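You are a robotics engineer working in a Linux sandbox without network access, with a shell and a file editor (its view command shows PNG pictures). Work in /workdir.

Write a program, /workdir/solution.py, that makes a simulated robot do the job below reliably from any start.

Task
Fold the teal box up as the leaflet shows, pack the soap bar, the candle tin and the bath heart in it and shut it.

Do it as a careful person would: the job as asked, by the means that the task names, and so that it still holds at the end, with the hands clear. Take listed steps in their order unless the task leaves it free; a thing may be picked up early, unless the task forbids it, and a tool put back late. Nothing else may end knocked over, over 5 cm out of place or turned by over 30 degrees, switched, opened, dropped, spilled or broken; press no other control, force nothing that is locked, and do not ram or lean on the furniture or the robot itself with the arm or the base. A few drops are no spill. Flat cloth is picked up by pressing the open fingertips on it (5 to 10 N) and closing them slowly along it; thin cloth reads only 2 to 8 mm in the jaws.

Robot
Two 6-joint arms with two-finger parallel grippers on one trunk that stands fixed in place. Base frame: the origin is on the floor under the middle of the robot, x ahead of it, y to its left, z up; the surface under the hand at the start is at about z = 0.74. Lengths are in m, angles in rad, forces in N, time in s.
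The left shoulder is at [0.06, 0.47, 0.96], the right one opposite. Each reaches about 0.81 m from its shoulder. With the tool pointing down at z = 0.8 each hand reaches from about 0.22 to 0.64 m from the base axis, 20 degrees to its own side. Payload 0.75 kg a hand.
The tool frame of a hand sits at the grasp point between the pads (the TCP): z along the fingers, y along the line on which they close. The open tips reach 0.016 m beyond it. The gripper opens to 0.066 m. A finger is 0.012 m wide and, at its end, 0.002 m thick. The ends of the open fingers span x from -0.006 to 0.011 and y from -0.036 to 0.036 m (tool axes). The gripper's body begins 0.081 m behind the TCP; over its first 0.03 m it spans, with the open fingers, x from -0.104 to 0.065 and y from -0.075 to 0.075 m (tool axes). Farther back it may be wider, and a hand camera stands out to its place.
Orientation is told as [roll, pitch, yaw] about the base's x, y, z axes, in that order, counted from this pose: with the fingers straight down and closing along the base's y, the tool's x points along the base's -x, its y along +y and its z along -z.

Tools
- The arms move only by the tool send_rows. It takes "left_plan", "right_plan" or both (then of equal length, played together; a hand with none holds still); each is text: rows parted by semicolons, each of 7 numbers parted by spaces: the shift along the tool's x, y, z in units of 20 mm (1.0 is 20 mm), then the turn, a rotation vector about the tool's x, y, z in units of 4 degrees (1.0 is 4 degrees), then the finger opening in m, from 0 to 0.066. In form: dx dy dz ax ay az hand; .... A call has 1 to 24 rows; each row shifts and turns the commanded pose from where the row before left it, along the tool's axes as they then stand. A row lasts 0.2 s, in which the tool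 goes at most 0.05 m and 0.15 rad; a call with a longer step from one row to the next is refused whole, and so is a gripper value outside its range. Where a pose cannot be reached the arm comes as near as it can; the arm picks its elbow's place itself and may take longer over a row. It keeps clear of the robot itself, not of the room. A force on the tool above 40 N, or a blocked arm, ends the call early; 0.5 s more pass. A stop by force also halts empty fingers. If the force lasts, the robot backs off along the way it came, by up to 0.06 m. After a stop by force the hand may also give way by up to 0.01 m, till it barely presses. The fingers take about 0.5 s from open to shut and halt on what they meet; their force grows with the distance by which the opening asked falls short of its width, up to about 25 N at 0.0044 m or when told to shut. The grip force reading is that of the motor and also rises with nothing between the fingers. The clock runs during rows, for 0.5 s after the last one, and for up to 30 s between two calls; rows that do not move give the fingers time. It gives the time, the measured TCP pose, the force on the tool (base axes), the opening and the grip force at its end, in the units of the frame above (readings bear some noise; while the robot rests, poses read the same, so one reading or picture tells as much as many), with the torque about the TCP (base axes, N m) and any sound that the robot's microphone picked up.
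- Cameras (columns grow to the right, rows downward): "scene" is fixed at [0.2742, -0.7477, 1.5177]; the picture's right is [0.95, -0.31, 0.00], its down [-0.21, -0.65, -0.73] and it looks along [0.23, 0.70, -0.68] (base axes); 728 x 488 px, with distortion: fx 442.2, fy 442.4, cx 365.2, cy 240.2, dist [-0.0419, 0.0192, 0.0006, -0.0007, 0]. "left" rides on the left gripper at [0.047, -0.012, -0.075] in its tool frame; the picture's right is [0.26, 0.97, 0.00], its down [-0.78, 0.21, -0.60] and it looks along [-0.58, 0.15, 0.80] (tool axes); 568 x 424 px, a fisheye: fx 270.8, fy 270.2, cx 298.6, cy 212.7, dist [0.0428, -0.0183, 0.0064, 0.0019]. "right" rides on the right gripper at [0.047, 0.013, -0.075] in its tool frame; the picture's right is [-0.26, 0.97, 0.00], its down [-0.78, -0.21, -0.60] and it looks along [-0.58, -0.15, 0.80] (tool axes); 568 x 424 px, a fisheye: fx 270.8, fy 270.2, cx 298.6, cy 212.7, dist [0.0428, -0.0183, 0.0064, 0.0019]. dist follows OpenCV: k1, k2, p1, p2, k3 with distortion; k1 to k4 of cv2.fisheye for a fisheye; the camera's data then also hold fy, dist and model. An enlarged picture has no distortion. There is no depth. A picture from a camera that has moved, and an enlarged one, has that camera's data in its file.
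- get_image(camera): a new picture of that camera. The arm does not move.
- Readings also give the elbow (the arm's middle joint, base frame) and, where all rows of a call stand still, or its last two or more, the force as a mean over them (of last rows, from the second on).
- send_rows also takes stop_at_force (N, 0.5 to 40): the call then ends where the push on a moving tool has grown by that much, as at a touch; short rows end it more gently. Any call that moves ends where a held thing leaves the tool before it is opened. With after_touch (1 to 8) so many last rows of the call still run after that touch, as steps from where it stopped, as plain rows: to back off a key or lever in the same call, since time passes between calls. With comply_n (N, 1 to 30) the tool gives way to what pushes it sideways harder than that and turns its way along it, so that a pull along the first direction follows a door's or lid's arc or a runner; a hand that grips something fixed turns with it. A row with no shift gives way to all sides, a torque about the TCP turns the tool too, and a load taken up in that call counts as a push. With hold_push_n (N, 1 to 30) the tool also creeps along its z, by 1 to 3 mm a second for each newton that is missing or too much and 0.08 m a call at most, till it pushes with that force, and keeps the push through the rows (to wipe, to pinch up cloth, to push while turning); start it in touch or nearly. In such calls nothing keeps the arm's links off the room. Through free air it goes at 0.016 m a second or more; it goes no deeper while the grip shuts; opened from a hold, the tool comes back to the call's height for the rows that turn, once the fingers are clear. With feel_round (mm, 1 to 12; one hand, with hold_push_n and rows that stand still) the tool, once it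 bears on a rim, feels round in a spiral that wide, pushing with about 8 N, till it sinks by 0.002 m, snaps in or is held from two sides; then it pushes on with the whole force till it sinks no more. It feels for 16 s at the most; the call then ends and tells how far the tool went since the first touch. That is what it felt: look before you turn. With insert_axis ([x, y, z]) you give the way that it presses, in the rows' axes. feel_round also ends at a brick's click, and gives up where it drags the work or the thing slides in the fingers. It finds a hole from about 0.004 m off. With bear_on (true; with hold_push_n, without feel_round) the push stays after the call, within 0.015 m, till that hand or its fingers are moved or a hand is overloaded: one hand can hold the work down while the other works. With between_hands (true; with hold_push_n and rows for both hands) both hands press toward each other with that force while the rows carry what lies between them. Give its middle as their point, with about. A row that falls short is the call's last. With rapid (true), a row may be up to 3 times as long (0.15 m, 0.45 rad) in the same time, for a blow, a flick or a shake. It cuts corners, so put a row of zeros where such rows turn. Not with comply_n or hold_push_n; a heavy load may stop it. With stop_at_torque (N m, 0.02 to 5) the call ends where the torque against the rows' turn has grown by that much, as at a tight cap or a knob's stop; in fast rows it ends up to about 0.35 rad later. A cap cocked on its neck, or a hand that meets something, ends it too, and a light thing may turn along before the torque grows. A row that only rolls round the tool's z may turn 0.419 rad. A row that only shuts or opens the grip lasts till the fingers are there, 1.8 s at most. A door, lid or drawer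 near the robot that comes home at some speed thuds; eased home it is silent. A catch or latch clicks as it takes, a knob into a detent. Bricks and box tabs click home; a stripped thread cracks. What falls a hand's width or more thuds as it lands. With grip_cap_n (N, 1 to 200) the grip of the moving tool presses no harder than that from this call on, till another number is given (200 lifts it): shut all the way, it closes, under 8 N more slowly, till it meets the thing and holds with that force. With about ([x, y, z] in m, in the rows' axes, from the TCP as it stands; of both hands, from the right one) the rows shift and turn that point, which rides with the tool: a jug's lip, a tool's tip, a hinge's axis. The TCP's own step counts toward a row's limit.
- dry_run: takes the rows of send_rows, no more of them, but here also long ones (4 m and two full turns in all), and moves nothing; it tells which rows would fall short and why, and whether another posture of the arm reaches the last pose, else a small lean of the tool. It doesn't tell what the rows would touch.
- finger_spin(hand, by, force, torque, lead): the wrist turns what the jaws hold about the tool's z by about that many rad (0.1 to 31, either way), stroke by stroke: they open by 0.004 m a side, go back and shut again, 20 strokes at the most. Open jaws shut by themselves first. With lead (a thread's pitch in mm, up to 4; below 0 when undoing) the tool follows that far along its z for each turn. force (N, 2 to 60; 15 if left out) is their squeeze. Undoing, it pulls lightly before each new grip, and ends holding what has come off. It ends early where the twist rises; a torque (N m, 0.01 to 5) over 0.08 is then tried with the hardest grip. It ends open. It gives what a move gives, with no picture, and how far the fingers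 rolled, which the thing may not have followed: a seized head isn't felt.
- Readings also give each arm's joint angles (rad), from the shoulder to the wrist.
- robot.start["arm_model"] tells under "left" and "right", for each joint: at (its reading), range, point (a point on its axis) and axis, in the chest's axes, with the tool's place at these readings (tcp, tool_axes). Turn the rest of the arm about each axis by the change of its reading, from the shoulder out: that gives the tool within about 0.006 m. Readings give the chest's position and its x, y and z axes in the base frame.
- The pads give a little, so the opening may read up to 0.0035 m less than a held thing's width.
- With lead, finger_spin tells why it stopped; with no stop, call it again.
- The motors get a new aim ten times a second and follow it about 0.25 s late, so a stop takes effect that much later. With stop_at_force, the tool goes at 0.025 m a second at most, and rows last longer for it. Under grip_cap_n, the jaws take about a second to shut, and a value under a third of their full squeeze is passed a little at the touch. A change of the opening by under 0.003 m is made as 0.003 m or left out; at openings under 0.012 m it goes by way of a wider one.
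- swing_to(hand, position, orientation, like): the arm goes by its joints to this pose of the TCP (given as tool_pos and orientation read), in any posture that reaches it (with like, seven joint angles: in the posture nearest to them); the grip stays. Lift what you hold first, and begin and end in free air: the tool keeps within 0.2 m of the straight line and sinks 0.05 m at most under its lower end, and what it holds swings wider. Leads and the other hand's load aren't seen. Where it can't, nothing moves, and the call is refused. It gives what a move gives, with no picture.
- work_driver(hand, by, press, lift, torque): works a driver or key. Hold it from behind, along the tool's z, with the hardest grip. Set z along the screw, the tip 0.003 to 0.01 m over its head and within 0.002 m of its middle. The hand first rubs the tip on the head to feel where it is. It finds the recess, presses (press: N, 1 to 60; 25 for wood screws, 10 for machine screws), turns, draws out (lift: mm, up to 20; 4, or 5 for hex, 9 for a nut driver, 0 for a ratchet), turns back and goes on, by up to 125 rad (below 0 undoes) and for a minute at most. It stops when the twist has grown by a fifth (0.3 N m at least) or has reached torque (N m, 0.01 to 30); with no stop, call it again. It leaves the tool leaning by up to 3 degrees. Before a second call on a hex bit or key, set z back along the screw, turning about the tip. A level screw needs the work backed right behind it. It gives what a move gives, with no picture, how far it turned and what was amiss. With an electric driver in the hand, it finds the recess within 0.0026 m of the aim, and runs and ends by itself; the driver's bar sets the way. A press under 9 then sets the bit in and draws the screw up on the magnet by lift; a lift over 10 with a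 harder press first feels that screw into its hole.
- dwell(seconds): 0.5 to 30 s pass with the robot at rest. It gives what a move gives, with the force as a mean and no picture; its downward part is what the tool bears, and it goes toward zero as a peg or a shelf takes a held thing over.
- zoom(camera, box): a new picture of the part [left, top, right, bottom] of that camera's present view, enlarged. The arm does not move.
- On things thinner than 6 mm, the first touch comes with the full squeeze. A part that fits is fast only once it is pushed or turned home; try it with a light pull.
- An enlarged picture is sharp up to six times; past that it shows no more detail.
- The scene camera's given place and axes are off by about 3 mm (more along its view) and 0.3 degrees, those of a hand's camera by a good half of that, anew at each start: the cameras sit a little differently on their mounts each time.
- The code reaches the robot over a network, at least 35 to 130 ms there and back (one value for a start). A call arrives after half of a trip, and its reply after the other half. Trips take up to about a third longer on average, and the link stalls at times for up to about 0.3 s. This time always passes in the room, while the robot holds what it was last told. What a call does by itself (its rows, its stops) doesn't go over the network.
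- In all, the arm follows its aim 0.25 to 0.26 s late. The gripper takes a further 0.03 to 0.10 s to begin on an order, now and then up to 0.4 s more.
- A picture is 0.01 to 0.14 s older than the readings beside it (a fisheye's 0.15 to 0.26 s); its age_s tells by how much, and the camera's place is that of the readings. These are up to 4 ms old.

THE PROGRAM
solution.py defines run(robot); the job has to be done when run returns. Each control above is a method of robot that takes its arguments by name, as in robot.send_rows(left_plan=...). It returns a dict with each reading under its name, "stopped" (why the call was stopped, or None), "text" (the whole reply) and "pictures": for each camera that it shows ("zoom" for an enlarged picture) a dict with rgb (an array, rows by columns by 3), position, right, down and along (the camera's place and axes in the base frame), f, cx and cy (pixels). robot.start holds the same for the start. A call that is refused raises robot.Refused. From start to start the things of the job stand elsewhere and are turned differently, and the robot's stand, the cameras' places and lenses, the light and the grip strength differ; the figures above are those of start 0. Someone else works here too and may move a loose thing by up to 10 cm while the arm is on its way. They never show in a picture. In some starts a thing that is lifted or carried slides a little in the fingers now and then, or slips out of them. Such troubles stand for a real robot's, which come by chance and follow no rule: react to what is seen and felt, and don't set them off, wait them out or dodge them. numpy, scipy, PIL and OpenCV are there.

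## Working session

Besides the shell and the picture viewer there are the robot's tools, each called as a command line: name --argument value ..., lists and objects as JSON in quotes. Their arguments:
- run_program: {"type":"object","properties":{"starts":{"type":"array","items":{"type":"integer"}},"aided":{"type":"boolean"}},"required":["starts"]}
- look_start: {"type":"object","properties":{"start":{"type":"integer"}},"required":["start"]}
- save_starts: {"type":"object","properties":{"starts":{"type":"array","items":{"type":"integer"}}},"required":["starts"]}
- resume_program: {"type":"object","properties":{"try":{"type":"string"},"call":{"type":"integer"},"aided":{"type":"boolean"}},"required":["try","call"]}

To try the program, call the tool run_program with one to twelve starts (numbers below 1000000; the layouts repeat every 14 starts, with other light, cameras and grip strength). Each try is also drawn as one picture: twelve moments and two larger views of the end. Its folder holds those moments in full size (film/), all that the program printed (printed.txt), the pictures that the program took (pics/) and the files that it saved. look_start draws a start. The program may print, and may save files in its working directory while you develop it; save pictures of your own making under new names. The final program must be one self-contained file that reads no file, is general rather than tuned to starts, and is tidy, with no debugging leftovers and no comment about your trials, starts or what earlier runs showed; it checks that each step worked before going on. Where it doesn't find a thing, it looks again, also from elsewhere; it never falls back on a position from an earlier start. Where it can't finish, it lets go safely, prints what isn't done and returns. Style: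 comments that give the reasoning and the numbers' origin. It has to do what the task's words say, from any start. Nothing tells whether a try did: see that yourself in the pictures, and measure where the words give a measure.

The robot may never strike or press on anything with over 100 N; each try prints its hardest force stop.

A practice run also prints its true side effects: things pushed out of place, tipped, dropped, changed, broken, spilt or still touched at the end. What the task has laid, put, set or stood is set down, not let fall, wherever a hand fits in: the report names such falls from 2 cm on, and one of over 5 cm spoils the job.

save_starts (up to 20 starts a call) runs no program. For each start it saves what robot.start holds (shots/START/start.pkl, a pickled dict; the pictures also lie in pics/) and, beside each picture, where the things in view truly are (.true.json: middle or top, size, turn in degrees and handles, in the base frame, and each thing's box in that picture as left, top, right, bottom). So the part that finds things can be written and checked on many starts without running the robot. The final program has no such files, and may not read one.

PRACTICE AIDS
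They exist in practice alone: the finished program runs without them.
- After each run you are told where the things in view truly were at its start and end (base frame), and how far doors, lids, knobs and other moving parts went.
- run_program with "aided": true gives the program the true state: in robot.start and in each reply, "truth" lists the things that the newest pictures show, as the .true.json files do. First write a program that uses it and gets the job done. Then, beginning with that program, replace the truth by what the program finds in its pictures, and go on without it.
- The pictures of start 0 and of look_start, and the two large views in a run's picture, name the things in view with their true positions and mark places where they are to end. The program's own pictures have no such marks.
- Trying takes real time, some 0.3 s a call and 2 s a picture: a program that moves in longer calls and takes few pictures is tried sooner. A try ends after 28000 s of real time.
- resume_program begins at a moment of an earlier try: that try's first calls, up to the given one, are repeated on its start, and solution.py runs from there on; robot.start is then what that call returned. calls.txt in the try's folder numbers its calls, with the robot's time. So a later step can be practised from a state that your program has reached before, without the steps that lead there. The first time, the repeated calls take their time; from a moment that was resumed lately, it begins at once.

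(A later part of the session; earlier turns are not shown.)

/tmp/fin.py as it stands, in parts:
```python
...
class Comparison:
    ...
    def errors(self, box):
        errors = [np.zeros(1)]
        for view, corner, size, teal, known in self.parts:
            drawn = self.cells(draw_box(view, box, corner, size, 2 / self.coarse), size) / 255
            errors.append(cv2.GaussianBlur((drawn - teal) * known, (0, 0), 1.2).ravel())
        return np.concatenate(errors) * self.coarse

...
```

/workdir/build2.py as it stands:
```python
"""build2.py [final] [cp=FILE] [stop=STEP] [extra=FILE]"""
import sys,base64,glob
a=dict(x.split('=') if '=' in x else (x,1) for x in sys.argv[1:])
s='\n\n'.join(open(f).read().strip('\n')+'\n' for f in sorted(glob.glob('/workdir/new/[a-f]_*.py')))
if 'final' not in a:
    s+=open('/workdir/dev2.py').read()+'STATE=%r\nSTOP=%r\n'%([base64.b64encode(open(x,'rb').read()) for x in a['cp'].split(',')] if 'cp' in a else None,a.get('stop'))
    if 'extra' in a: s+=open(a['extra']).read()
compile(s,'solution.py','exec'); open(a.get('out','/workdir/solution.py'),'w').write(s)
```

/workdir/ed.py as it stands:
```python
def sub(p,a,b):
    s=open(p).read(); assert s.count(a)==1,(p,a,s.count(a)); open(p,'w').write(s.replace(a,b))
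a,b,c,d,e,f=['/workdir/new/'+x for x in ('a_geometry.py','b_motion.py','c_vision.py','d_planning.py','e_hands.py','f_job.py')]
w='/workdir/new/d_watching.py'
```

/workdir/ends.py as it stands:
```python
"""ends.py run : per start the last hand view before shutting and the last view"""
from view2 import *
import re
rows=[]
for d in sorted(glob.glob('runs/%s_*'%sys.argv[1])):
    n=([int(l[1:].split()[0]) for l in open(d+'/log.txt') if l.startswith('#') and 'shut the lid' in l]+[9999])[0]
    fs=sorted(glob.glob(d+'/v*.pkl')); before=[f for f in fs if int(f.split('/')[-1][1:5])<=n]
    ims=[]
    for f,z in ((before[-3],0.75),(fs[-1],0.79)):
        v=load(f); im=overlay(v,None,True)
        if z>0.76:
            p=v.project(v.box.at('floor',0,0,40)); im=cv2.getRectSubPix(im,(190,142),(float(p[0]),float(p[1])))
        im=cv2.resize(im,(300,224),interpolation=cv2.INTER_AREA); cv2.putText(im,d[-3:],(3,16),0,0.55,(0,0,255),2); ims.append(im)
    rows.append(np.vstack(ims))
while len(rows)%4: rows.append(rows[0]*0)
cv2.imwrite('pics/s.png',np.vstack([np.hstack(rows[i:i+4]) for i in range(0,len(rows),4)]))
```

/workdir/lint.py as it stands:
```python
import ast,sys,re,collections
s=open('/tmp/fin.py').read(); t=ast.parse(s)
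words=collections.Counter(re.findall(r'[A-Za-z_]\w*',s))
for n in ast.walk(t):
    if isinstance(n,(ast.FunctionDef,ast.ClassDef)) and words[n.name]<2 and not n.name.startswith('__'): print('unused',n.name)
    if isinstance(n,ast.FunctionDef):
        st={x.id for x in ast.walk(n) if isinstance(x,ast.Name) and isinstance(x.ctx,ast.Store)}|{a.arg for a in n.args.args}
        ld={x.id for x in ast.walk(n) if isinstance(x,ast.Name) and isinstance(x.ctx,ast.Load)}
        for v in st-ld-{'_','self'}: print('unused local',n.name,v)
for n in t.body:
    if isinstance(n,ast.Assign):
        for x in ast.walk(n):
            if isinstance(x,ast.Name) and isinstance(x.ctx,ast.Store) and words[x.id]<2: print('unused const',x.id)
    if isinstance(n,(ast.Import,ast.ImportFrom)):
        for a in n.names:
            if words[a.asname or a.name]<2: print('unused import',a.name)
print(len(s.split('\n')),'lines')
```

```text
truly, at the start (base frame, m): teal box middle [0.484, 0.045, 0.741], turned 160.0 degrees; soap bar middle [0.57, 0.464, 0.752], turned -30.0 degrees; teal box inside top [0.484, 0.044, 0.743], turned 160.0 degrees; candle tin middle [0.568, -0.456, 0.753], turned -98.0 degrees; bath heart middle [0.492, 0.314, 0.751], turned 144.0 degrees; teal box right front ear middle [0.419, 0.194, 0.741], turned to -0.0 degrees (shut 90.0, open 0.0); teal box right back ear middle [0.339, -0.026, 0.741], turned to 0.0 degrees (shut 90.0, open 0.0); teal box right lid wing middle [0.309, -0.139, 0.741], turned to 0.0 degrees (shut 90.0, open 0.0); teal box right side middle [0.379, 0.083, 0.741], turned to 0.0 degrees (shut 90.0, open 0.0); teal box back wall middle [0.444, -0.065, 0.741], turned to -0.0 degrees (shut 90.0, open 0.0); teal box front wall middle [0.524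, 0.156, 0.741], turned to -0.0 degrees (shut 90.0, open 0.0); teal box wall top middle [0.534, 0.183, 0.741], turned to -0.0 degrees (shut 90.0, open 0.0); teal box inner wall middle [0.544, 0.209, 0.741], turned to 0.0 degrees (shut 90.0, open 0.0); teal box lid middle [0.406, -0.17, 0.741], turned to 0.0 degrees (shut 90.0, open 0.0); teal box lid flap middle [0.37, -0.271, 0.741], turned to 0.0 degrees (shut 90.0, open 0.0); teal box left lid wing middle [0.501, -0.208, 0.741], turned to 0.0 degrees (shut 90.0, open 0.0)
truly, at the end (base frame, m): teal box wall top middle [0.381, 0.12, 0.792], turned to 94.8 degrees (shut 90.0, open 0.0); teal box front wall middle [0.381, 0.123, 0.767], turned to 89.5 degrees (shut 90.0, open 0.0); teal box lid flap middle [0.38, 0.112, 0.769], turned to 86.4 degrees (shut 90.0, open 0.0); teal box inner wall middle [0.381, 0.116, 0.767], turned to 84.7 degrees (shut 90.0, open 0.0); teal box lid middle [0.376, 0.024, 0.791], turned to 93.1 degrees (shut 90.0, open 0.0); teal box right side middle [0.291, 0.036, 0.767], turned to 91.5 degrees (shut 90.0, open 0.0); teal box left side middle [0.462, 0.027, 0.767], turned to 90.6 degrees (shut 90.0, open 0.0); teal box back wall middle [0.372, -0.061, 0.767], turned to 87.6 degrees (shut 90.0, open 0.0)
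truly, parts that move: teal box right front ear turns from 90 (shut) to 0 (open) degrees: -0 at the start, -73.1 to 172 on the way, 89.6 at the end; teal box right back ear turns from 90 (shut) to 0 (open) degrees: 0 at the start, -73 to 172 on the way, 91 at the end; teal box right lid wing turns from 90 (shut) to 0 (open) degrees: 0 at the start, 0 to 172 on the way, 93.3 at the end; teal box right side turns from 90 (shut) to 0 (open) degrees: 0 at the start, 0 to 159.2 on the way, 91.5 at the end; teal box back wall turns from 90 (shut) to 0 (open) degrees: -0 at the start, -0.8 to 90.5 on the way, 87.6 at the end; teal box front wall turns from 90 (shut) to 0 (open) degrees: -0 at the start, -0.4 to 90.6 on the way, 89.5 at the end; teal box wall top turns from 90 (shut) to 0 (open) degrees: -0 at the start, -0.2 to 97.7 on the way, 94.8 at the end; teal box inner wall turns from 90 (shut) to 0 (open) degrees: 0 at the start, -0.1 to 109.5 on the way, 84.7 at the end
Backing off: stopped in row 4 (right hand): the held thing left the tool; the commanded pose is now the measured one.
Backing off: the jaws missed the bath heart.
The box is folded, packed and shut.

start 127: the program ran to its end; ended at 1138 s after 499 calls; force stops 0; side effects: none; picture: runs/080_start127/film.png
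truly, at the start (base frame, m): teal box middle [0.387, 0.162, 0.741], turned -168.0 degrees; soap bar middle [0.552, 0.415, 0.752], turned 126.0 degrees; teal box inside top [0.387, 0.16, 0.743], turned -168.0 degrees; candle tin middle [0.442, -0.313, 0.753], turned 90.0 degrees; bath heart middle [0.461, 0.416, 0.751], turned -27.0 degrees; teal box right back ear middle [0.302, 0.024, 0.741], turned to 0.0 degrees (shut 90.0, open 0.0); teal box right lid wing middle [0.337, -0.087, 0.741], turned to 0.0 degrees (shut 90.0, open 0.0); teal box inner wall middle [0.35, 0.332, 0.741], turned to 0.0 degrees (shut 90.0, open 0.0); teal box right side middle [0.277, 0.138, 0.741], turned to 0.0 degrees (shut 90.0, open 0.0); teal box wall top middle [0.356, 0.304, 0.741], turned to -0.0 degrees (shut 90.0, open 0.0); teal box back wall middle [0.412, 0.047, 0.741], turned to -0.0 degrees (shut 90.0, open 0.0); teal box front wall middle [0.362, 0.276, 0.741], turned to -0.0 degrees (shut 90.0, open 0.0); teal box right front ear middle [0.252, 0.253, 0.741], turned to -0.0 degrees (shut 90.0, open 0.0); teal box lid middle [0.436, -0.062, 0.741], turned to 0.0 degrees (shut 90.0, open 0.0); teal box left front ear middle [0.471, 0.3, 0.741], turned to -0.0 degrees (shut 90.0, open 0.0); teal box left back ear middle [0.521, 0.071, 0.741], turned to 0.0 degrees (shut 90.0, open 0.0)
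truly, at the end (base frame, m): teal box wall top middle [0.39, 0.139, 0.792], turned to 94.1 degrees (shut 90.0, open 0.0); teal box lid flap middle [0.389, 0.131, 0.773], turned to 87.6 degrees (shut 90.0, open 0.0); teal box front wall middle [0.391, 0.142, 0.767], turned to 89.5 degrees (shut 90.0, open 0.0); teal box inner wall middle [0.39, 0.135, 0.767], turned to 85.1 degrees (shut 90.0, open 0.0); teal box lid middle [0.376, 0.045, 0.793], turned to 92.0 degrees (shut 90.0, open 0.0); teal box right lid wing middle [0.296, 0.06, 0.773], turned to 89.7 degrees (shut 90.0, open 0.0); teal box right side middle [0.292, 0.064, 0.767], turned to 90.0 degrees (shut 90.0, open 0.0); teal box left side middle [0.463, 0.039, 0.767], turned to 90.4 degrees (shut 90.0, open 0.0); teal box back wall middle [0.364, -0.04, 0.767], turned to 87.5 degrees (shut 90.0, open 0.0); leaflet middle [0.739, 0.032, 0.873], turned -78.0 degrees
truly, parts that move: teal box right back ear turns from 90 (shut) to 0 (open) degrees: 0 at the start, -68.1 to 172 on the way, 90 at the end; teal box right lid wing turns from 90 (shut) to 0 (open) degrees: 0 at the start, 0 to 167.3 on the way, 89.7 at the end; teal box inner wall turns from 90 (shut) to 0 (open) degrees: 0 at the start, 0 to 109.1 on the way, 85.1 at the end; teal box right side turns from 90 (shut) to 0 (open) degrees: 0 at the start, 0 to 157.7 on the way, 90 at the end; teal box wall top turns from 90 (shut) to 0 (open) degrees: -0 at the start, -0 to 97.5 on the way, 94.1 at the end; teal box back wall turns from 90 (shut) to 0 (open) degrees: -0 at the start, -0.1 to 90.5 on the way, 87.5 at the end; teal box front wall turns from 90 (shut) to 0 (open) degrees: -0 at the start, -0.1 to 90.8 on the way, 89.5 at the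 end; teal box right front ear turns from 90 (shut) to 0 (open) degrees: -0 at the start, -68.2 to 172 on the way, 89.6 at the end
The box is folded, packed and shut.

start 128: the program ran to its end; ended at 1073 s after 462 calls; force stops 0; side effects: none; picture: runs/080_start128/film.png
truly, at the start (base frame, m): teal box middle [0.418, -0.001, 0.741], turned 170.0 degrees; soap bar middle [0.474, 0.287, 0.752], turned -82.0 degrees; teal box inside top [0.417, -0.003, 0.743], turned 170.0 degrees; candle tin middle [0.499, -0.473, 0.753], turned -91.0 degrees; bath heart middle [0.566, 0.275, 0.751], turned -69.0 degrees; teal box right back ear middle [0.287, -0.096, 0.741], turned to 0.0 degrees (shut 90.0, open 0.0); teal box right front ear middle [0.328, 0.134, 0.741], turned to -0.0 degrees (shut 90.0, open 0.0); teal box back wall middle [0.397, -0.117, 0.741], turned to -0.0 degrees (shut 90.0, open 0.0); teal box right side middle [0.307, 0.019, 0.741], turned to 0.0 degrees (shut 90.0, open 0.0); teal box right lid wing middle [0.276, -0.212, 0.741], turned to 0.0 degrees (shut 90.0, open 0.0); teal box lid middle [0.377, -0.227, 0.741], turned to 0.0 degrees (shut 90.0, open 0.0); teal box front wall middle [0.438, 0.114, 0.741], turned to -0.0 degrees (shut 90.0, open 0.0); teal box wall top middle [0.443, 0.143, 0.741], turned to -0.0 degrees (shut 90.0, open 0.0); teal box inner wall middle [0.448, 0.171, 0.741], turned to 0.0 degrees (shut 90.0, open 0.0); teal box left back ear middle [0.507, -0.136, 0.741], turned to 0.0 degrees (shut 90.0, open 0.0); teal box left lid wing middle [0.477, -0.248, 0.741], turned to 0.0 degrees (shut 90.0, open 0.0)
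truly, at the end (base frame, m): teal box wall top middle [0.384, 0.127, 0.792], turned to 94.2 degrees (shut 90.0, open 0.0); teal box front wall middle [0.384, 0.131, 0.767], turned to 89.5 degrees (shut 90.0, open 0.0); teal box lid flap middle [0.384, 0.119, 0.769], turned to 86.7 degrees (shut 90.0, open 0.0); teal box inner wall middle [0.384, 0.124, 0.767], turned to 85.0 degrees (shut 90.0, open 0.0); teal box lid middle [0.381, 0.032, 0.791], turned to 93.0 degrees (shut 90.0, open 0.0); teal box right side middle [0.295, 0.042, 0.767], turned to 90.4 degrees (shut 90.0, open 0.0); teal box left side middle [0.467, 0.036, 0.767], turned to 91.4 degrees (shut 90.0, open 0.0); teal box back wall middle [0.377, -0.054, 0.767], turned to 87.6 degrees (shut 90.0, open 0.0)
truly, parts that move: teal box right back ear turns from 90 (shut) to 0 (open) degrees: 0 at the start, -69.8 to 172 on the way, 90.6 at the end; teal box right front ear turns from 90 (shut) to 0 (open) degrees: -0 at the start, -69.9 to 172 on the way, 89.6 at the end; teal box back wall turns from 90 (shut) to 0 (open) degrees: -0 at the start, -0.1 to 90.5 on the way, 87.6 at the end; teal box right side turns from 90 (shut) to 0 (open) degrees: 0 at the start, 0 to 158.2 on the way, 90.4 at the end; teal box right lid wing turns from 90 (shut) to 0 (open) degrees: 0 at the start, 0 to 172 on the way, 92.9 at the end; teal box lid turns from 90 (shut) to 0 (open) degrees: 0 at the start, -1.5 to 93 on the way, 93 at the end; teal box front wall turns from 90 (shut) to 0 (open) degrees: -0 at the start, -0.1 to 90.7 on the way, 89.5 at the end; teal box wall top turns from 90 (shut) to 0 (open) degrees: -0 at the start, -0 to 98.3 on the way, 94.2 at the end
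The box is folded, packed and shut.

start 129: the program ran to its end; ended at 1080 s after 469 calls; force stops 1, the hardest at 41 N; side effects: none; picture: runs/080_start129/film.png
truly, at the start (base frame, m): teal box middle [0.386, -0.167, 0.741], turned 14.0 degrees; soap bar middle [0.598, 0.287, 0.752], turned -10.0 degrees; teal box inside top [0.385, -0.166, 0.743], turned 14.0 degrees; candle tin middle [0.446, -0.468, 0.753], turned 71.0 degrees; bath heart middle [0.282, 0.26, 0.751], turned 35.0 degrees; teal box lid middle [0.329, 0.055, 0.741], turned to 0.0 degrees (shut 90.0, open 0.0); teal box right lid wing middle [0.427, 0.083, 0.741], turned to 0.0 degrees (shut 90.0, open 0.0); teal box lid flap middle [0.302, 0.159, 0.741], turned to 0.0 degrees (shut 90.0, open 0.0); teal box left lid wing middle [0.229, 0.033, 0.741], turned to 0.0 degrees (shut 90.0, open 0.0); teal box back wall middle [0.357, -0.054, 0.741], turned to -0.0 degrees (shut 90.0, open 0.0); teal box right back ear middle [0.465, -0.026, 0.741], turned to 0.0 degrees (shut 90.0, open 0.0); teal box left back ear middle [0.248, -0.082, 0.741], turned to 0.0 degrees (shut 90.0, open 0.0); teal box left side middle [0.277, -0.195, 0.741], turned to 0.0 degrees (shut 90.0, open 0.0); teal box right side middle [0.494, -0.139, 0.741], turned to 0.0 degrees (shut 90.0, open 0.0); teal box left front ear middle [0.306, -0.309, 0.741], turned to -0.0 degrees (shut 90.0, open 0.0); teal box front wall middle [0.415, -0.281, 0.741], turned to -0.0 degrees (shut 90.0, open 0.0)
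truly, at the end (base frame, m): teal box wall top middle [0.371, -0.119, 0.792], turned to 94.1 degrees (shut 90.0, open 0.0); teal box front wall middle [0.371, -0.122, 0.767], turned to 89.5 degrees (shut 90.0, open 0.0); teal box lid flap middle [0.37, -0.111, 0.77], turned to 86.8 degrees (shut 90.0, open 0.0); teal box inner wall middle [0.37, -0.115, 0.767], turned to 85.1 degrees (shut 90.0, open 0.0); teal box lid middle [0.364, -0.024, 0.792], turned to 92.9 degrees (shut 90.0, open 0.0); teal box left side middle [0.278, -0.037, 0.767], turned to 90.1 degrees (shut 90.0, open 0.0); teal box right side middle [0.45, -0.024, 0.767], turned to 90.0 degrees (shut 90.0, open 0.0); teal box back wall middle [0.357, 0.062, 0.767], turned to 87.7 degrees (shut 90.0, open 0.0); leaflet middle [0.724, -0.01, 0.873], turned -90.0 degrees
truly, parts that move: teal box lid turns from 90 (shut) to 0 (open) degrees: 0 at the start, -0.1 to 92.9 on the way, 92.9 at the end; teal box right lid wing turns from 90 (shut) to 0 (open) degrees: 0 at the start, 0 to 172 on the way, 94 at the end; teal box lid flap turns from 90 (shut) to 0 (open) degrees: 0 at the start, 0 to 129.7 on the way, 86.8 at the end; teal box left lid wing turns from 90 (shut) to 0 (open) degrees: 0 at the start, 0 to 172 on the way, 93.8 at the end; teal box back wall turns from 90 (shut) to 0 (open) degrees: -0 at the start, -1.5 to 90.5 on the way, 87.7 at the end; teal box right back ear turns from 90 (shut) to 0 (open) degrees: 0 at the start, -75.4 to 171.4 on the way, 90.1 at the end; teal box left back ear turns from 90 (shut) to 0 (open) degrees: 0 at the start, -73 to 172 on the way, 90.8 at the end; teal box left side turns from 90 (shut) to 0 (open) degrees: 0 at the start, 0 to 159.3 on the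 way, 90.1 at the end
Backing off: stopped in row 3 (left hand): the force on the tool passed its limit at 41 N (the readings are from after the stop); the commanded pose is now the measured one.
Backing off: the jaws missed the soap bar.
Backing off: the bath heart slipped out of the fingers.
The box is folded, packed and shut.

start 130: the program ran to its end; ended at 1012 s after 469 calls; force stops 0; side effects: none; picture: runs/080_start130/film.png
truly, at the start (base frame, m): teal box middle [0.368, -0.004, 0.741], turned 178.0 degrees; soap bar middle [0.3, 0.245, 0.752], turned 112.0 degrees; teal box inside top [0.368, -0.006, 0.743], turned 178.0 degrees; candle tin middle [0.528, -0.404, 0.753], turned 135.0 degrees; bath heart middle [0.546, 0.358, 0.751], turned 119.0 degrees; teal box inner wall middle [0.374, 0.171, 0.741], turned to 0.0 degrees (shut 90.0, open 0.0); teal box wall top middle [0.373, 0.142, 0.741], turned to -0.0 degrees (shut 90.0, open 0.0); teal box front wall middle [0.372, 0.113, 0.741], turned to -0.0 degrees (shut 90.0, open 0.0); teal box right back ear middle [0.252, -0.117, 0.741], turned to 0.0 degrees (shut 90.0, open 0.0); teal box right front ear middle [0.26, 0.117, 0.741], turned to -0.0 degrees (shut 90.0, open 0.0); teal box left front ear middle [0.484, 0.11, 0.741], turned to -0.0 degrees (shut 90.0, open 0.0); teal box back wall middle [0.364, -0.121, 0.741], turned to -0.0 degrees (shut 90.0, open 0.0); teal box right side middle [0.256, 0.0, 0.741], turned to 0.0 degrees (shut 90.0, open 0.0); teal box right lid wing middle [0.259, -0.233, 0.741], turned to 0.0 degrees (shut 90.0, open 0.0); teal box lid middle [0.361, -0.233, 0.741], turned to 0.0 degrees (shut 90.0, open 0.0); teal box left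 back ear middle [0.476, -0.124, 0.741], turned to 0.0 degrees (shut 90.0, open 0.0)
truly, at the end (base frame, m): teal box wall top middle [0.38, 0.127, 0.792], turned to 93.9 degrees (shut 90.0, open 0.0); teal box front wall middle [0.38, 0.131, 0.767], turned to 89.5 degrees (shut 90.0, open 0.0); teal box lid flap middle [0.379, 0.119, 0.77], turned to 86.8 degrees (shut 90.0, open 0.0); teal box inner wall middle [0.38, 0.123, 0.767], turned to 85.3 degrees (shut 90.0, open 0.0); teal box lid middle [0.376, 0.032, 0.792], turned to 92.9 degrees (shut 90.0, open 0.0); teal box right lid wing middle [0.295, 0.038, 0.772], turned to 92.6 degrees (shut 90.0, open 0.0); teal box right side middle [0.289, 0.043, 0.767], turned to 90.0 degrees (shut 90.0, open 0.0); teal box left side middle [0.462, 0.035, 0.767], turned to 91.4 degrees (shut 90.0, open 0.0); teal box back wall middle [0.372, -0.054, 0.767], turned to 87.6 degrees (shut 90.0, open 0.0); leaflet middle [0.695, -0.024, 0.873], turned -83.0 degrees
truly, parts that move: teal box inner wall turns from 90 (shut) to 0 (open) degrees: 0 at the start, 0 to 109.9 on the way, 85.3 at the end; teal box wall top turns from 90 (shut) to 0 (open) degrees: -0 at the start, -0 to 97.6 on the way, 93.9 at the end; teal box front wall turns from 90 (shut) to 0 (open) degrees: -0 at the start, -0.1 to 90.7 on the way, 89.5 at the end; teal box right back ear turns from 90 (shut) to 0 (open) degrees: 0 at the start, -71.9 to 172 on the way, 89.8 at the end; teal box right front ear turns from 90 (shut) to 0 (open) degrees: -0 at the start, -71.9 to 172 on the way, 89.6 at the end; teal box left front ear turns from 90 (shut) to 0 (open) degrees: -0 at the start, -72.6 to 167.6 on the way, 89.6 at the end; teal box back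 wall turns from 90 (shut) to 0 (open) degrees: -0 at the start, -0.1 to 90.5 on the way, 87.6 at the end; teal box right side turns from 90 (shut) to 0 (open) degrees: 0 at the start, 0 to 158.9 on the way, 90 at the end
Backing off: stopped in row 4 (right hand): the held thing left the tool; the commanded pose is now the measured one.
The box is folded, packed and shut.

start 133: the program ran to its end; ended at 975 s after 437 calls; force stops 0; side effects: none; picture: runs/080_start133/film.png
truly, at the start (base frame, m): teal box middle [0.377, 0.031, 0.741], turned 171.0 degrees; soap bar middle [0.629, 0.256, 0.752], turned -62.0 degrees; teal box inside top [0.377, 0.03, 0.743], turned 171.0 degrees; candle tin middle [0.544, -0.276, 0.753], turned -43.0 degrees; bath heart middle [0.403, 0.335, 0.751], turned -8.0 degrees; teal box back wall middle [0.36, -0.085, 0.741], turned to -0.0 degrees (shut 90.0, open 0.0); teal box lid middle [0.343, -0.195, 0.741], turned to 0.0 degrees (shut 90.0, open 0.0); teal box right back ear middle [0.249, -0.067, 0.741], turned to 0.0 degrees (shut 90.0, open 0.0); teal box right lid wing middle [0.241, -0.183, 0.741], turned to 0.0 degrees (shut 90.0, open 0.0); teal box left back ear middle [0.47, -0.101, 0.741], turned to 0.0 degrees (shut 90.0, open 0.0); teal box inner wall middle [0.404, 0.204, 0.741], turned to 0.0 degrees (shut 90.0, open 0.0); teal box left lid wing middle [0.443, -0.214, 0.741], turned to 0.0 degrees (shut 90.0, open 0.0); teal box wall top middle [0.4, 0.176, 0.741], turned to -0.0 degrees (shut 90.0, open 0.0); teal box front wall middle [0.395, 0.147, 0.741], turned to -0.0 degrees (shut 90.0, open 0.0); teal box right side middle [0.267, 0.048, 0.741], turned to 0.0 degrees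 (shut 90.0, open 0.0); teal box lid flap middle [0.326, -0.301, 0.741], turned to 0.0 degrees (shut 90.0, open 0.0)
truly, at the end (base frame, m): teal box middle [0.374, 0.061, 0.741], turned -180.0 degrees; teal box wall top middle [0.374, 0.149, 0.792], turned to 94.1 degrees (shut 90.0, open 0.0); teal box front wall middle [0.374, 0.153, 0.767], turned to 89.5 degrees (shut 90.0, open 0.0); teal box lid flap middle [0.374, 0.141, 0.77], turned to 86.9 degrees (shut 90.0, open 0.0); teal box inner wall middle [0.374, 0.145, 0.767], turned to 85.1 degrees (shut 90.0, open 0.0); teal box lid middle [0.374, 0.054, 0.792], turned to 92.8 degrees (shut 90.0, open 0.0); teal box right lid wing middle [0.293, 0.057, 0.772], turned to 91.8 degrees (shut 90.0, open 0.0); teal box right side middle [0.287, 0.061, 0.767], turned to 90.3 degrees (shut 90.0, open 0.0); teal box left side middle [0.46, 0.061, 0.767], turned to 91.4 degrees (shut 90.0, open 0.0); teal box back wall middle [0.374, -0.032, 0.767], turned to 87.7 degrees (shut 90.0, open 0.0)
truly, parts that move: teal box back wall turns from 90 (shut) to 0 (open) degrees: -0 at the start, -0.3 to 90.5 on the way, 87.7 at the end; teal box lid turns from 90 (shut) to 0 (open) degrees: 0 at the start, 0 to 92.8 on the way, 92.8 at the end; teal box right back ear turns from 90 (shut) to 0 (open) degrees: 0 at the start, -72.7 to 172 on the way, 90.9 at the end; teal box right lid wing turns from 90 (shut) to 0 (open) degrees: 0 at the start, 0 to 171.4 on the way, 91.8 at the end; teal box left back ear turns from 90 (shut) to 0 (open) degrees: 0 at the start, -70.5 to 172 on the way, 91.4 at the end; teal box inner wall turns from 90 (shut) to 0 (open) degrees: 0 at the start, -0.2 to 109.4 on the way, 85.1 at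 the end; teal box left lid wing turns from 90 (shut) to 0 (open) degrees: 0 at the start, 0 to 172 on the way, 93.3 at the end; teal box wall top turns from 90 (shut) to 0 (open) degrees: -0 at the start, -0 to 98.3 on the way, 94.1 at the end
The box is folded, packed and shut.

start 134: the program ran to its end; ended at 1136 s after 510 calls; force stops 0; side effects: none; picture: runs/080_start134/film.png
truly, at the start (base frame, m): teal box middle [0.389, 0.11, 0.741], turned 174.0 degrees; soap bar middle [0.572, 0.121, 0.752], turned -113.0 degrees; teal box inside top [0.389, 0.108, 0.743], turned 174.0 degrees; candle tin middle [0.564, -0.203, 0.753], turned 83.0 degrees; bath heart middle [0.403, 0.371, 0.751], turned -23.0 degrees; teal box back wall middle [0.377, -0.007, 0.741], turned to -0.0 degrees (shut 90.0, open 0.0); teal box lid middle [0.365, -0.118, 0.741], turned to 0.0 degrees (shut 90.0, open 0.0); teal box right back ear middle [0.265, 0.006, 0.741], turned to 0.0 degrees (shut 90.0, open 0.0); teal box right lid wing middle [0.263, -0.111, 0.741], turned to 0.0 degrees (shut 90.0, open 0.0); teal box inner wall middle [0.408, 0.284, 0.741], turned to 0.0 degrees (shut 90.0, open 0.0); teal box left back ear middle [0.488, -0.018, 0.741], turned to 0.0 degrees (shut 90.0, open 0.0); teal box left lid wing middle [0.466, -0.132, 0.741], turned to 0.0 degrees (shut 90.0, open 0.0); teal box wall top middle [0.405, 0.255, 0.741], turned to -0.0 degrees (shut 90.0, open 0.0); teal box right side middle [0.278, 0.122, 0.741], turned to 0.0 degrees (shut 90.0, open 0.0); teal box front wall middle [0.401, 0.227, 0.741], turned to -0.0 degrees (shut 90.0, open 0.0); teal box lid flap middle [0.354, -0.225, 0.741], turned to 0.0 degrees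 (shut 90.0, open 0.0)
truly, at the end (base frame, m): teal box wall top middle [0.379, 0.134, 0.792], turned to 94.2 degrees (shut 90.0, open 0.0); teal box front wall middle [0.38, 0.137, 0.767], turned to 89.5 degrees (shut 90.0, open 0.0); teal box lid flap middle [0.379, 0.126, 0.769], turned to 86.6 degrees (shut 90.0, open 0.0); teal box inner wall middle [0.379, 0.13, 0.767], turned to 85.0 degrees (shut 90.0, open 0.0); teal box lid middle [0.375, 0.039, 0.791], turned to 93.1 degrees (shut 90.0, open 0.0); teal box right lid wing middle [0.294, 0.045, 0.771], turned to 92.8 degrees (shut 90.0, open 0.0); teal box right side middle [0.289, 0.05, 0.767], turned to 90.3 degrees (shut 90.0, open 0.0); teal box left side middle [0.462, 0.042, 0.767], turned to 89.8 degrees (shut 90.0, open 0.0); teal box back wall middle [0.371, -0.047, 0.767], turned to 87.6 degrees (shut 90.0, open 0.0); leaflet middle [0.76, 0.143, 0.873], turned -88.0 degrees
truly, parts that move: teal box back wall turns from 90 (shut) to 0 (open) degrees: -0 at the start, -0.1 to 90.5 on the way, 87.6 at the end; teal box lid turns from 90 (shut) to 0 (open) degrees: 0 at the start, -1.4 to 93.1 on the way, 93.1 at the end; teal box right back ear turns from 90 (shut) to 0 (open) degrees: 0 at the start, -68.9 to 172 on the way, 90.6 at the end; teal box right lid wing turns from 90 (shut) to 0 (open) degrees: 0 at the start, 0 to 172 on the way, 92.8 at the end; teal box inner wall turns from 90 (shut) to 0 (open) degrees: 0 at the start, -0.2 to 109.2 on the way, 85 at the end; teal box left back ear turns from 90 (shut) to 0 (open) degrees: 0 at the start, -38.4 to 169.5 on the way, 89.6 at the end; teal box left lid wing turns from 90 (shut) to 0 (open) degrees: 0 at the start, 0 to 169.1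 on the way, 90.9 at the end; teal box wall top turns from 90 (shut) to 0 (open) degrees: -0 at the start, -0 to 97.3 on the way, 94.2 at the end
The box is folded, packed and shut.

start 135: the program ran to its end; ended at 1097 s after 486 calls; force stops 0; side effects: none; picture: runs/080_start135/film.png
truly, at the start (base frame, m): teal box middle [0.431, -0.029, 0.741], turned 168.0 degrees; soap bar middle [0.351, 0.316, 0.752], turned 31.0 degrees; teal box inside top [0.431, -0.031, 0.743], turned 168.0 degrees; candle tin middle [0.647, -0.351, 0.753], turned -170.0 degrees; bath heart middle [0.288, 0.165, 0.751], turned 108.0 degrees; teal box right front ear middle [0.346, 0.109, 0.741], turned to -0.0 degrees (shut 90.0, open 0.0); teal box inner wall middle [0.468, 0.141, 0.741], turned to 0.0 degrees (shut 90.0, open 0.0); teal box wall top middle [0.462, 0.114, 0.741], turned to -0.0 degrees (shut 90.0, open 0.0); teal box front wall middle [0.456, 0.085, 0.741], turned to -0.0 degrees (shut 90.0, open 0.0); teal box right side middle [0.322, -0.006, 0.741], turned to 0.0 degrees (shut 90.0, open 0.0); teal box left front ear middle [0.565, 0.062, 0.741], turned to -0.0 degrees (shut 90.0, open 0.0); teal box right back ear middle [0.298, -0.12, 0.741], turned to 0.0 degrees (shut 90.0, open 0.0); teal box left side middle [0.541, -0.053, 0.741], turned to 0.0 degrees (shut 90.0, open 0.0); teal box right lid wing middle [0.284, -0.236, 0.741], turned to 0.0 degrees (shut 90.0, open 0.0); teal box back wall middle [0.407, -0.144, 0.741], turned to -0.0 degrees (shut 90.0, open 0.0); teal box lid middle [0.384, -0.254, 0.741], turned to 0.0 degrees (shut 90.0, open 0.0)
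truly, at the end (base frame, m): teal box wall top middle [0.375, 0.119, 0.792], turned to 94.8 degrees (shut 90.0, open 0.0); teal box front wall middle [0.375, 0.122, 0.767], turned to 89.5 degrees (shut 90.0, open 0.0); teal box lid flap middle [0.375, 0.111, 0.77], turned to 86.0 degrees (shut 90.0, open 0.0); teal box inner wall middle [0.375, 0.115, 0.767], turned to 85.0 degrees (shut 90.0, open 0.0); teal box lid middle [0.369, 0.023, 0.792], turned to 93.0 degrees (shut 90.0, open 0.0); teal box right side middle [0.283, 0.036, 0.767], turned to 90.1 degrees (shut 90.0, open 0.0); teal box left side middle [0.456, 0.025, 0.767], turned to 90.1 degrees (shut 90.0, open 0.0); teal box back wall middle [0.363, -0.062, 0.767], turned to 87.6 degrees (shut 90.0, open 0.0)
truly, parts that move: teal box right front ear turns from 90 (shut) to 0 (open) degrees: -0 at the start, -71.1 to 172 on the way, 89.6 at the end; teal box inner wall turns from 90 (shut) to 0 (open) degrees: 0 at the start, 0 to 110.2 on the way, 85 at the end; teal box wall top turns from 90 (shut) to 0 (open) degrees: -0 at the start, -0.3 to 97.2 on the way, 94.8 at the end; teal box front wall turns from 90 (shut) to 0 (open) degrees: -0 at the start, -0.1 to 91.1 on the way, 89.5 at the end; teal box right side turns from 90 (shut) to 0 (open) degrees: 0 at the start, 0 to 158.6 on the way, 90.1 at the end; teal box left front ear turns from 90 (shut) to 0 (open) degrees: -0 at the start, -71.6 to 172 on the way, 89.6 at the end; teal box right back ear turns from 90 (shut) to 0 (open) degrees: 0 at the start, -71.1 to 172 on the way, 89.5 at the end; teal box left side turns from 90 (shut) to 0 (open) degrees: 0 at the start, 0 to 158.9 on the way, 90.1 at the end
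The box is folded, packed and shut.

start 136: the program ran to its end; ended at 1129 s after 493 calls; force stops 0; side effects: none; picture: runs/080_start136/film.png
truly, at the start (base frame, m): teal box middle [0.394, 0.065, 0.741], turned 162.0 degrees; soap bar middle [0.419, 0.336, 0.752], turned -4.0 degrees; teal box inside top [0.393, 0.063, 0.743], turned 162.0 degrees; candle tin middle [0.508, -0.422, 0.753], turned 4.0 degrees; bath heart middle [0.655, 0.305, 0.751], turned 59.0 degrees; teal box right front ear middle [0.323, 0.211, 0.741], turned to -0.0 degrees (shut 90.0, open 0.0); teal box back wall middle [0.358, -0.047, 0.741], turned to -0.0 degrees (shut 90.0, open 0.0); teal box lid middle [0.323, -0.153, 0.741], turned to 0.0 degrees (shut 90.0, open 0.0); teal box wall top middle [0.438, 0.204, 0.741], turned to -0.0 degrees (shut 90.0, open 0.0); teal box front wall middle [0.43, 0.177, 0.741], turned to -0.0 degrees (shut 90.0, open 0.0); teal box inner wall middle [0.447, 0.231, 0.741], turned to -0.0 degrees (shut 90.0, open 0.0); teal box right back ear middle [0.251, -0.012, 0.741], turned to 0.0 degrees (shut 90.0, open 0.0); teal box left back ear middle [0.464, -0.08, 0.741], turned to 0.0 degrees (shut 90.0, open 0.0); teal box right lid wing middle [0.225, -0.125, 0.741], turned to 0.0 degrees (shut 90.0, open 0.0); teal box left lid wing middle [0.419, -0.188, 0.741], turned to 0.0 degrees (shut 90.0, open 0.0); teal box right side middle [0.287, 0.099, 0.741], turned to 0.0 degrees (shut 90.0, open 0.0)
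truly, at the end (base frame, m): teal box wall top middle [0.374, 0.123, 0.792], turned to 94.0 degrees (shut 90.0, open 0.0); teal box front wall middle [0.374, 0.126, 0.767], turned to 89.5 degrees (shut 90.0, open 0.0); teal box lid flap middle [0.374, 0.114, 0.769], turned to 86.7 degrees (shut 90.0, open 0.0); teal box inner wall middle [0.374, 0.119, 0.767], turned to 85.2 degrees (shut 90.0, open 0.0); teal box lid middle [0.376, 0.027, 0.791], turned to 93.0 degrees (shut 90.0, open 0.0); teal box right side middle [0.29, 0.033, 0.767], turned to 91.5 degrees (shut 90.0, open 0.0); teal box left side middle [0.462, 0.036, 0.767], turned to 90.3 degrees (shut 90.0, open 0.0); teal box back wall middle [0.377, -0.059, 0.767], turned to 87.6 degrees (shut 90.0, open 0.0)
truly, parts that move: teal box right front ear turns from 90 (shut) to 0 (open) degrees: -0 at the start, -70.7 to 172 on the way, 89.6 at the end; teal box back wall turns from 90 (shut) to 0 (open) degrees: -0 at the start, -0.2 to 90.5 on the way, 87.6 at the end; teal box lid turns from 90 (shut) to 0 (open) degrees: 0 at the start, -1.5 to 93 on the way, 93 at the end; teal box wall top turns from 90 (shut) to 0 (open) degrees: -0 at the start, -0.3 to 97.6 on the way, 94 at the end; teal box front wall turns from 90 (shut) to 0 (open) degrees: -0 at the start, -0.1 to 90.7 on the way, 89.5 at the end; teal box inner wall turns from 90 (shut) to 0 (open) degrees: -0 at the start, -0 to 109.3 on the way, 85.2 at the end; teal box right back ear turns from 90 (shut) to 0 (open) degrees: 0 at the start, -70.7 to 172 on the way, 90.9 at the end; teal box left back ear turns from 90 (shut) to 0 (open) degrees: 0 at the start, -74.4 to 172 on the way, 90.2 at the end
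The box is folded, packed and shut.
```

```bash
cd /workdir && python3 ends.py 080; ./S 080 | grep -i "^---\|limit\|slipped\|left the tool\|drag\|end #" | cut -c1-200 | grep -v "shut lid"; ./S 080 | grep -c "roll_front"; grep -B5 "PRINT.*limit" runs/080_start129/moves.txt | sed 's/  */ /g' | cut -c1-200
```

```text
--- 080_start123
--- 080_start124
--- 080_start125
--- 080_start126
#391 pack candle tin ¦ #399 stopped in row 4 (right hand): the held thing left the tool; the commanded pose is now the measured one. ¦ (384,30,177.0) 
--- 080_start127
--- 080_start128
--- 080_start129
#290 flap ¦ #297 stopped in row 3 (left hand): the force on the tool passed its limit at 41 N  ¦ (374,-13,4.4) flap 2
#407 pack bath heart ¦ #415 the bath heart slipped out of the fingers. ¦ (364,-30,4.6) soap(388,-1) candle(322,-11) bath(505,419)
--- 080_start130
#384 pack candle tin ¦ #392 stopped in row 4 (right hand): the held thing left the tool; the commanded pose is now the measured one. ¦ (374,36,177.2) 
--- 080_start133
--- 080_start134
#27 sideL  soap bar ¦ plan carry:1990 l stretched_arm=-0.66 shoulder=-1.45 ¦ drag soap bar [574.2 120.8] [574.2 190.8] ¦ (390,110,174.0) bath(408,377) candle(565,-203) soap(572,184)
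--- 080_start135
--- 080_start136
13
#294 pry:1539 | l uvz [ -1 336 4] err [-1 0 -1] F [-1 0 3] w 60.9 sq 0
#295 pry:1539 | l uvz [ -1 336 3] err [-1 0 0] F [-1 1 4] w 60.9 sq 0
#296 pry:1541 | l uvz [ -1 336 3] err [-1 1 2] F [-5 0 35] w 60.7 sq 0
 #297 stop: stopped in row 3 (left hand): the force on the tool passed its limit at 41 N (the readings are from after the stop); the commanded
#297 pry:1543 | l uvz [ 0 335 3] err [0 0 0] F [2 0 0] w 57.9 sq 0
== PRINT #297 Backing off: stopped in row 3 (left hand): the force on the tool passed its limit at 41 N (the readings are from after the stop); the commanded pose is now the measured one.
```

View /workdir/pics/s.png

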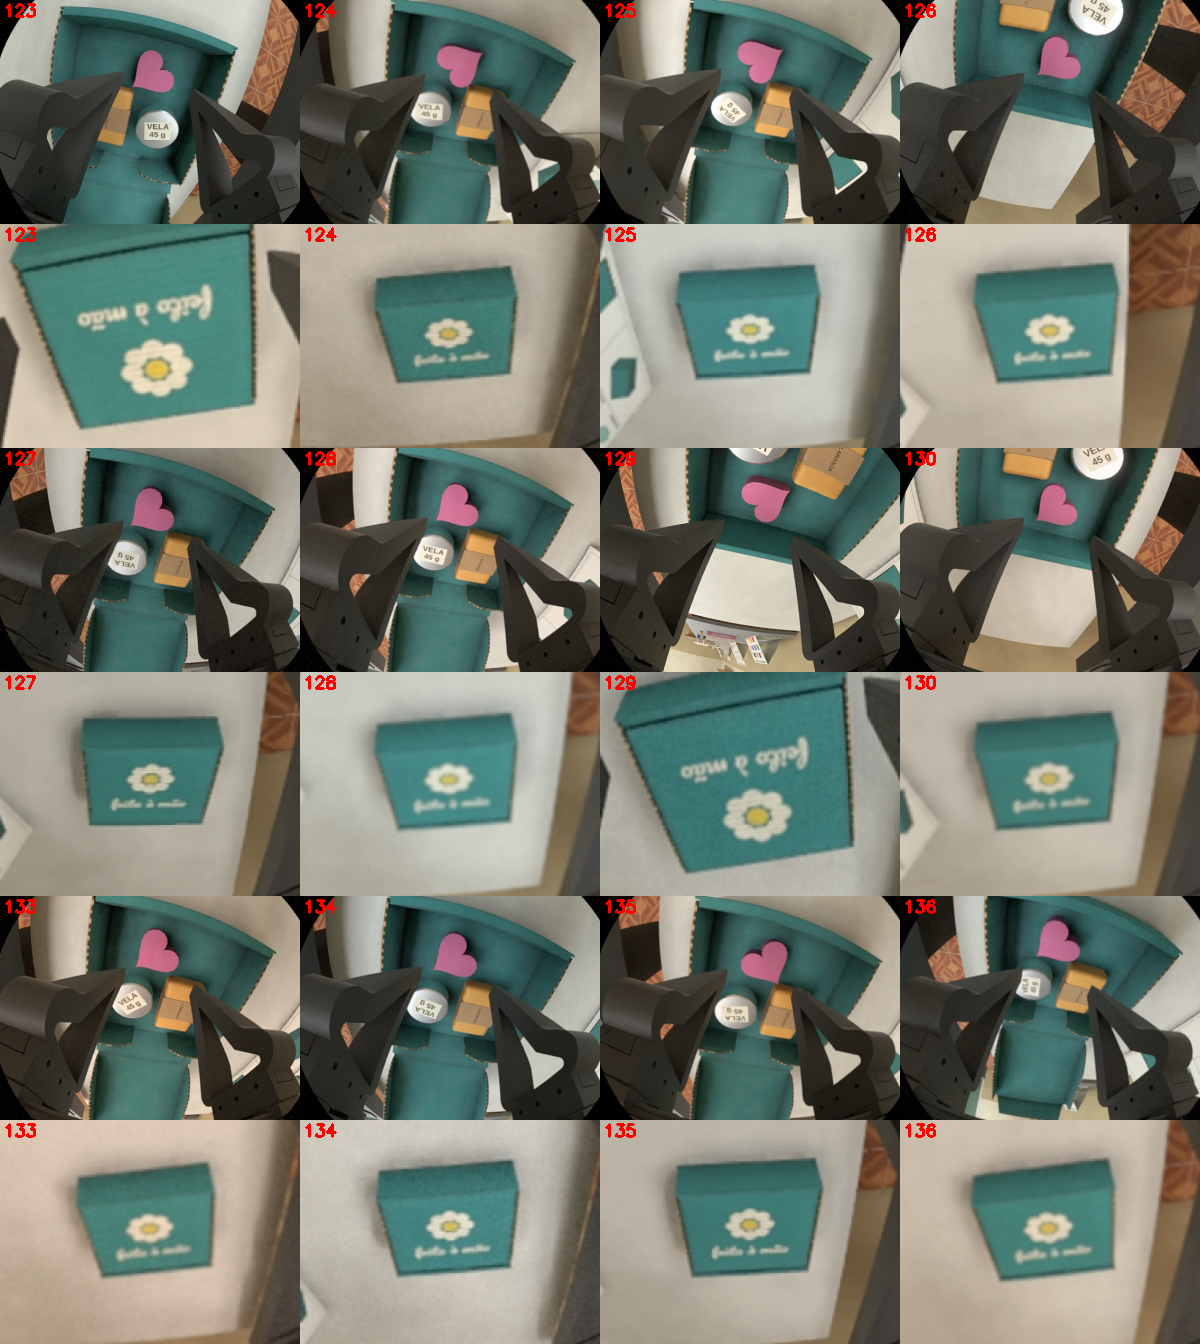

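```bash
cd /workdir && python3 build2.py final && grep -n "#" solution.py | grep -iv "^.*# -----" | sed -n 1,200p | awk -F'#' '{print $2}' | grep -i "start\|trial\|run\b\|runs\|earlier\|tried\|test\|debug\|todo" ; grep -n "open(\|pickle\|imwrite\|truth\|import " solution.py; awk 'length>120' solution.py | wc -l; sed -n 1,58p new/d_planning.py; sed -n 100,158p new/d_planning.py
```

```text
 within which it may come to lie: least and greatest of each of these
 An edge that runs along the circle counts for it, up to a step of 5 % a cell; one across it counts against.
 Room for the blank and the fingers round it, and for a hand behind the lid: (half width, least v, greatest v) in mm.
 goal, start and aim of the last slide
 The raised wall has sprung back by half, so the finger starts well outside.
10:import itertools
11:import re
12:from collections import Counter
13:from functools import partial
14:from typing import NamedTuple
16:import cv2
17:import numpy as np
18:from scipy.ndimage import binary_fill_holes
19:from scipy.optimize import least_squares
20:from scipy.spatial.distance import cdist
21:from scipy.spatial.transform import Rotation
310:    """One arm's readings, and what is known of how they differ from the truth."""
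0
# ---------------------------------------------------------------- planning

# From arm_model: shoulder to elbow, elbow to wrist, wrist to TCP, and the angle of the upper arm's kink.
UPPER_ARM, FOREARM, HAND, KINK = 0.3058, 0.300, 0.200, 0.1958
# Balls (x, y, z, radius in the tool's axes) round a shut finger, and round the gripper's body and camera.
FINGER = np.array([[3, 2, 8, 7], [3, 5, -8, 11], [2, 9, -28, 17], [1, 13, -54, 26]]) / 1000
BODY = np.array([[0, -55, -98, 22], [0, -18, -98, 22], [0, 18, -98, 22], [0, 55, -98, 22], [0, 0, -140, 44],
                 [0, 0, -190, 38], [-85, 16, -103, 30], [-85, -16, -103, 30], [-45, 0, -112, 26],
                 [47, 0, -80, 18]]) / 1000
FINGERS, BULK = np.s_[:8], np.s_[8:]
STAND = 0.175, 0.833     # the robot's own base plate overhangs the table up to this x, and is this high
LEANS = range(-45, 46, 5)
# Where the floor's middle should lie: the far side wall is in reach only with the blank drawn in, and the near one
# is clear of the robot's base plate only with it pushed out again.
DRAWN_IN, PUSHED_OUT = 0.35, 0.385
# Room for the blank and the fingers round it, and for a hand behind the lid: (half width, least v, greatest v) in mm.
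WORK_AREA, BEHIND_LID = [(137, -147, 310), (88, -215, 358)], (80, 358, 480)


def shoulder(hand):
    return np.array([0.06, 0.47 * SIGN[hand], 0.96])


class Reach:
    """An arm along a path: its joint angles in closed form (elbow up, wrist down) and balls round hand and forearm."""

    def __init__(self, hand, path, held=0.):
        p, R, gap = (np.array([pose[k] for pose in path]) for k in range(3))
        wrist = p - HAND * R[:, :, 2]
        x, y, z = (wrist - shoulder(hand)).T
        self.stretch = np.sqrt(x * x + y * y + z * z)
        d = np.clip(self.stretch, 0.1, UPPER_ARM + FOREARM - 1e-5)
        heading, slope = np.arctan2(y, x), np.arctan2(np.hypot(x, y), z)
        upper = slope - np.arccos((UPPER_ARM ** 2 + d * d - FOREARM ** 2) / (2 * UPPER_ARM * d))
        fore = slope + np.arccos((FOREARM ** 2 + d * d - UPPER_ARM ** 2) / (2 * FOREARM * d))
        M = np.einsum('nji,njk->nik', Rotation.from_euler('ZY', np.c_[heading, fore]).as_matrix(), R)
        s = -SIGN[hand]
        self.q = np.c_[s * heading, upper - KINK, fore - upper + KINK, s * np.arctan2(M[:, 1, 2], M[:, 0, 2]),
                       np.arccos(np.clip(M[:, 2, 2], -1, 1)), s * np.arctan2(M[:, 2, 1], -M[:, 2, 0])]
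        elbow = shoulder(hand) + UPPER_ARM * np.c_[np.sin(upper) * np.cos(heading), np.sin(upper) * np.sin(heading),
                                                   np.cos(upper)]
        balls = np.tile(np.vstack([FINGER, FINGER * [1, -1, 1, 1], BODY] + [[0, 0, 0, held]] * (held > 0)),
                        (len(p), 1, 1))
        balls[:, FINGERS, 1] += np.outer(gap / 2, np.repeat([1, -1], 4))
        forearm = wrist[:, None] + np.array([0.17, 0.34, 0.5, 0.7])[:, None] * (elbow - wrist)[:, None]
        self.centres = np.concatenate([p[:, None] + np.einsum('nij,nkj->nki', R, balls[..., :3]), forearm], 1)
        self.radii = np.r_[balls[0, :, 3], [0.036] * 4]

    def gap(self, distance, part=np.s_[:]):
        """At each pose, the least room to something that is given by its distance function."""
        return (distance(self.centres[:, part]) - self.radii[part]).min(1)

    def gap_to_arm(self, arm):
        """The least room to another arm, wherever each is on its path."""
        apart = cdist(self.centres.reshape(-1, 3), arm.centres.reshape(-1, 3))
        return (apart - np.tile(self.radii, len(self.q))[:, None] - np.tile(arm.radii, len(arm.q))).min()


    def __init__(self, rig):
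        self.rig, self.arms = rig, rig.arms
        self.box = Box([0.4, 0, 0])
        self.leaflet = self.table = None
        self.gifts = {}       # name: Find
        self.lid_hand = self.front_hand = None
        self.near = 1         # the sign of u on the robot's side of the box
        self.stations = {}
        self.wary = 0.        # extra room for the base plate

    def assign_hands(self):
        self.lid_hand = 'left' if self.box.axes('floor')[1, 1] > 0 else 'right'
        self.front_hand, self.near = other(self.lid_hand), -SIGN[self.lid_hand]
        self.stations = {x: self.choose_station(x) for x in (DRAWN_IN, PUSHED_OUT)}

    def on_table(self, points):
        """How far points lie inside the table's edges."""
        return sample(self.table, ((points - GRID[0, 0]) / CELL)[..., 1::-1])

    def from_leaflet(self, points):
        return self.leaflet.distance(points) if self.leaflet else np.ones(points.shape[:-1])

    def from_gifts(self, points, leave_out=()):
        nearest = np.ones(points.shape[:-1])
        for name in self.gifts.keys() - set(leave_out):
            offset, gift = points - self.gifts[name].point, GIFTS[name]
            beyond = np.linalg.norm(offset[..., :2], axis=-1) - gift.radius, offset[..., 2] - gift.height
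            nearest = np.minimum(nearest, np.hypot(*np.maximum(beyond, 0)))
        return nearest

    # ------------------------------------------------------------ room on the table

    def choose_station(self, x):
        """The pose nearest to x, square to the robot, with the blank clear of the leaflet and well on the table."""
        square = self.box.pose[2] + wrap((0 if self.lid_hand == 'left' else np.pi) - self.box.pose[2])
        # When the box is pushed out, its far side wall is up, with the ears splayed outward.
        far = 'RL'[self.near > 0]
        raised = {'side' + far: 90, 'front ear' + far: -40, 'back ear' + far: -40}
        shape = Box([0, 0, 0], raised if x > DRAWN_IN else {})

        def cost(change):
            box = shape.placed([x + change[0], change[1] - 0.015 * SIGN[self.lid_hand], square + np.radians(change[2])])
            supported = self.on_table(np.array([box.at('floor', 60 * self.near, v) for v in (-60, 60)])).min()
            cramped = PUSHED_OUT - box.at('floor', 0, 60)[0] if x > DRAWN_IN else 0
            return (np.square(np.divide(change, (0.015, 0.03, 6))).sum() + 300 * max(0, 0.02 - supported, cramped)
                    + 500 * max(0, 0.02 - self.from_leaflet(box.corners()).min())), box.pose

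        changes = itertools.product(np.arange(-0.05, 0.051, 0.005), (-0.02, 0, 0.02), range(-9, 10, 3))
        return min(map(cost, changes), key=lambda x: x[0])[1]

    def in_the_way(self, name, point, boxes, spare=0.):
        """Whether a gift lies where the blank or the hands need room, with the box at these places and at its last."""
        last = self.box.placed(self.stations[PUSHED_OUT])
        for box, (half, low, high) in [*itertools.product([*boxes, last], WORK_AREA), (last, BEHIND_LID)]:
            u, v = box.local(point)
            if np.hypot(max(0, abs(u) - half), max(0, low - v, v - high)) / 1000 < GIFTS[name].radius + 0.025 + spare:
                return True
        return False
```

```bash
cd /workdir && python3 - <<'EOF'
from ed import *
sub(b, "and what is known of how they differ from the truth.", "and what is known of their errors.")
EOF
python3 build2.py final out=/tmp/fin.py; python3 lint.py; python3 build2.py final; cmp solution.py /tmp/fin.py && md5sum solution.py; grep -c "development hooks\|pickle" solution.py; rm -rf new_081; cp -r new new_081
```

```text
unused run
2262 lines
b4f06935d78bf165b6b43e3c6e97d426  solution.py
0
```

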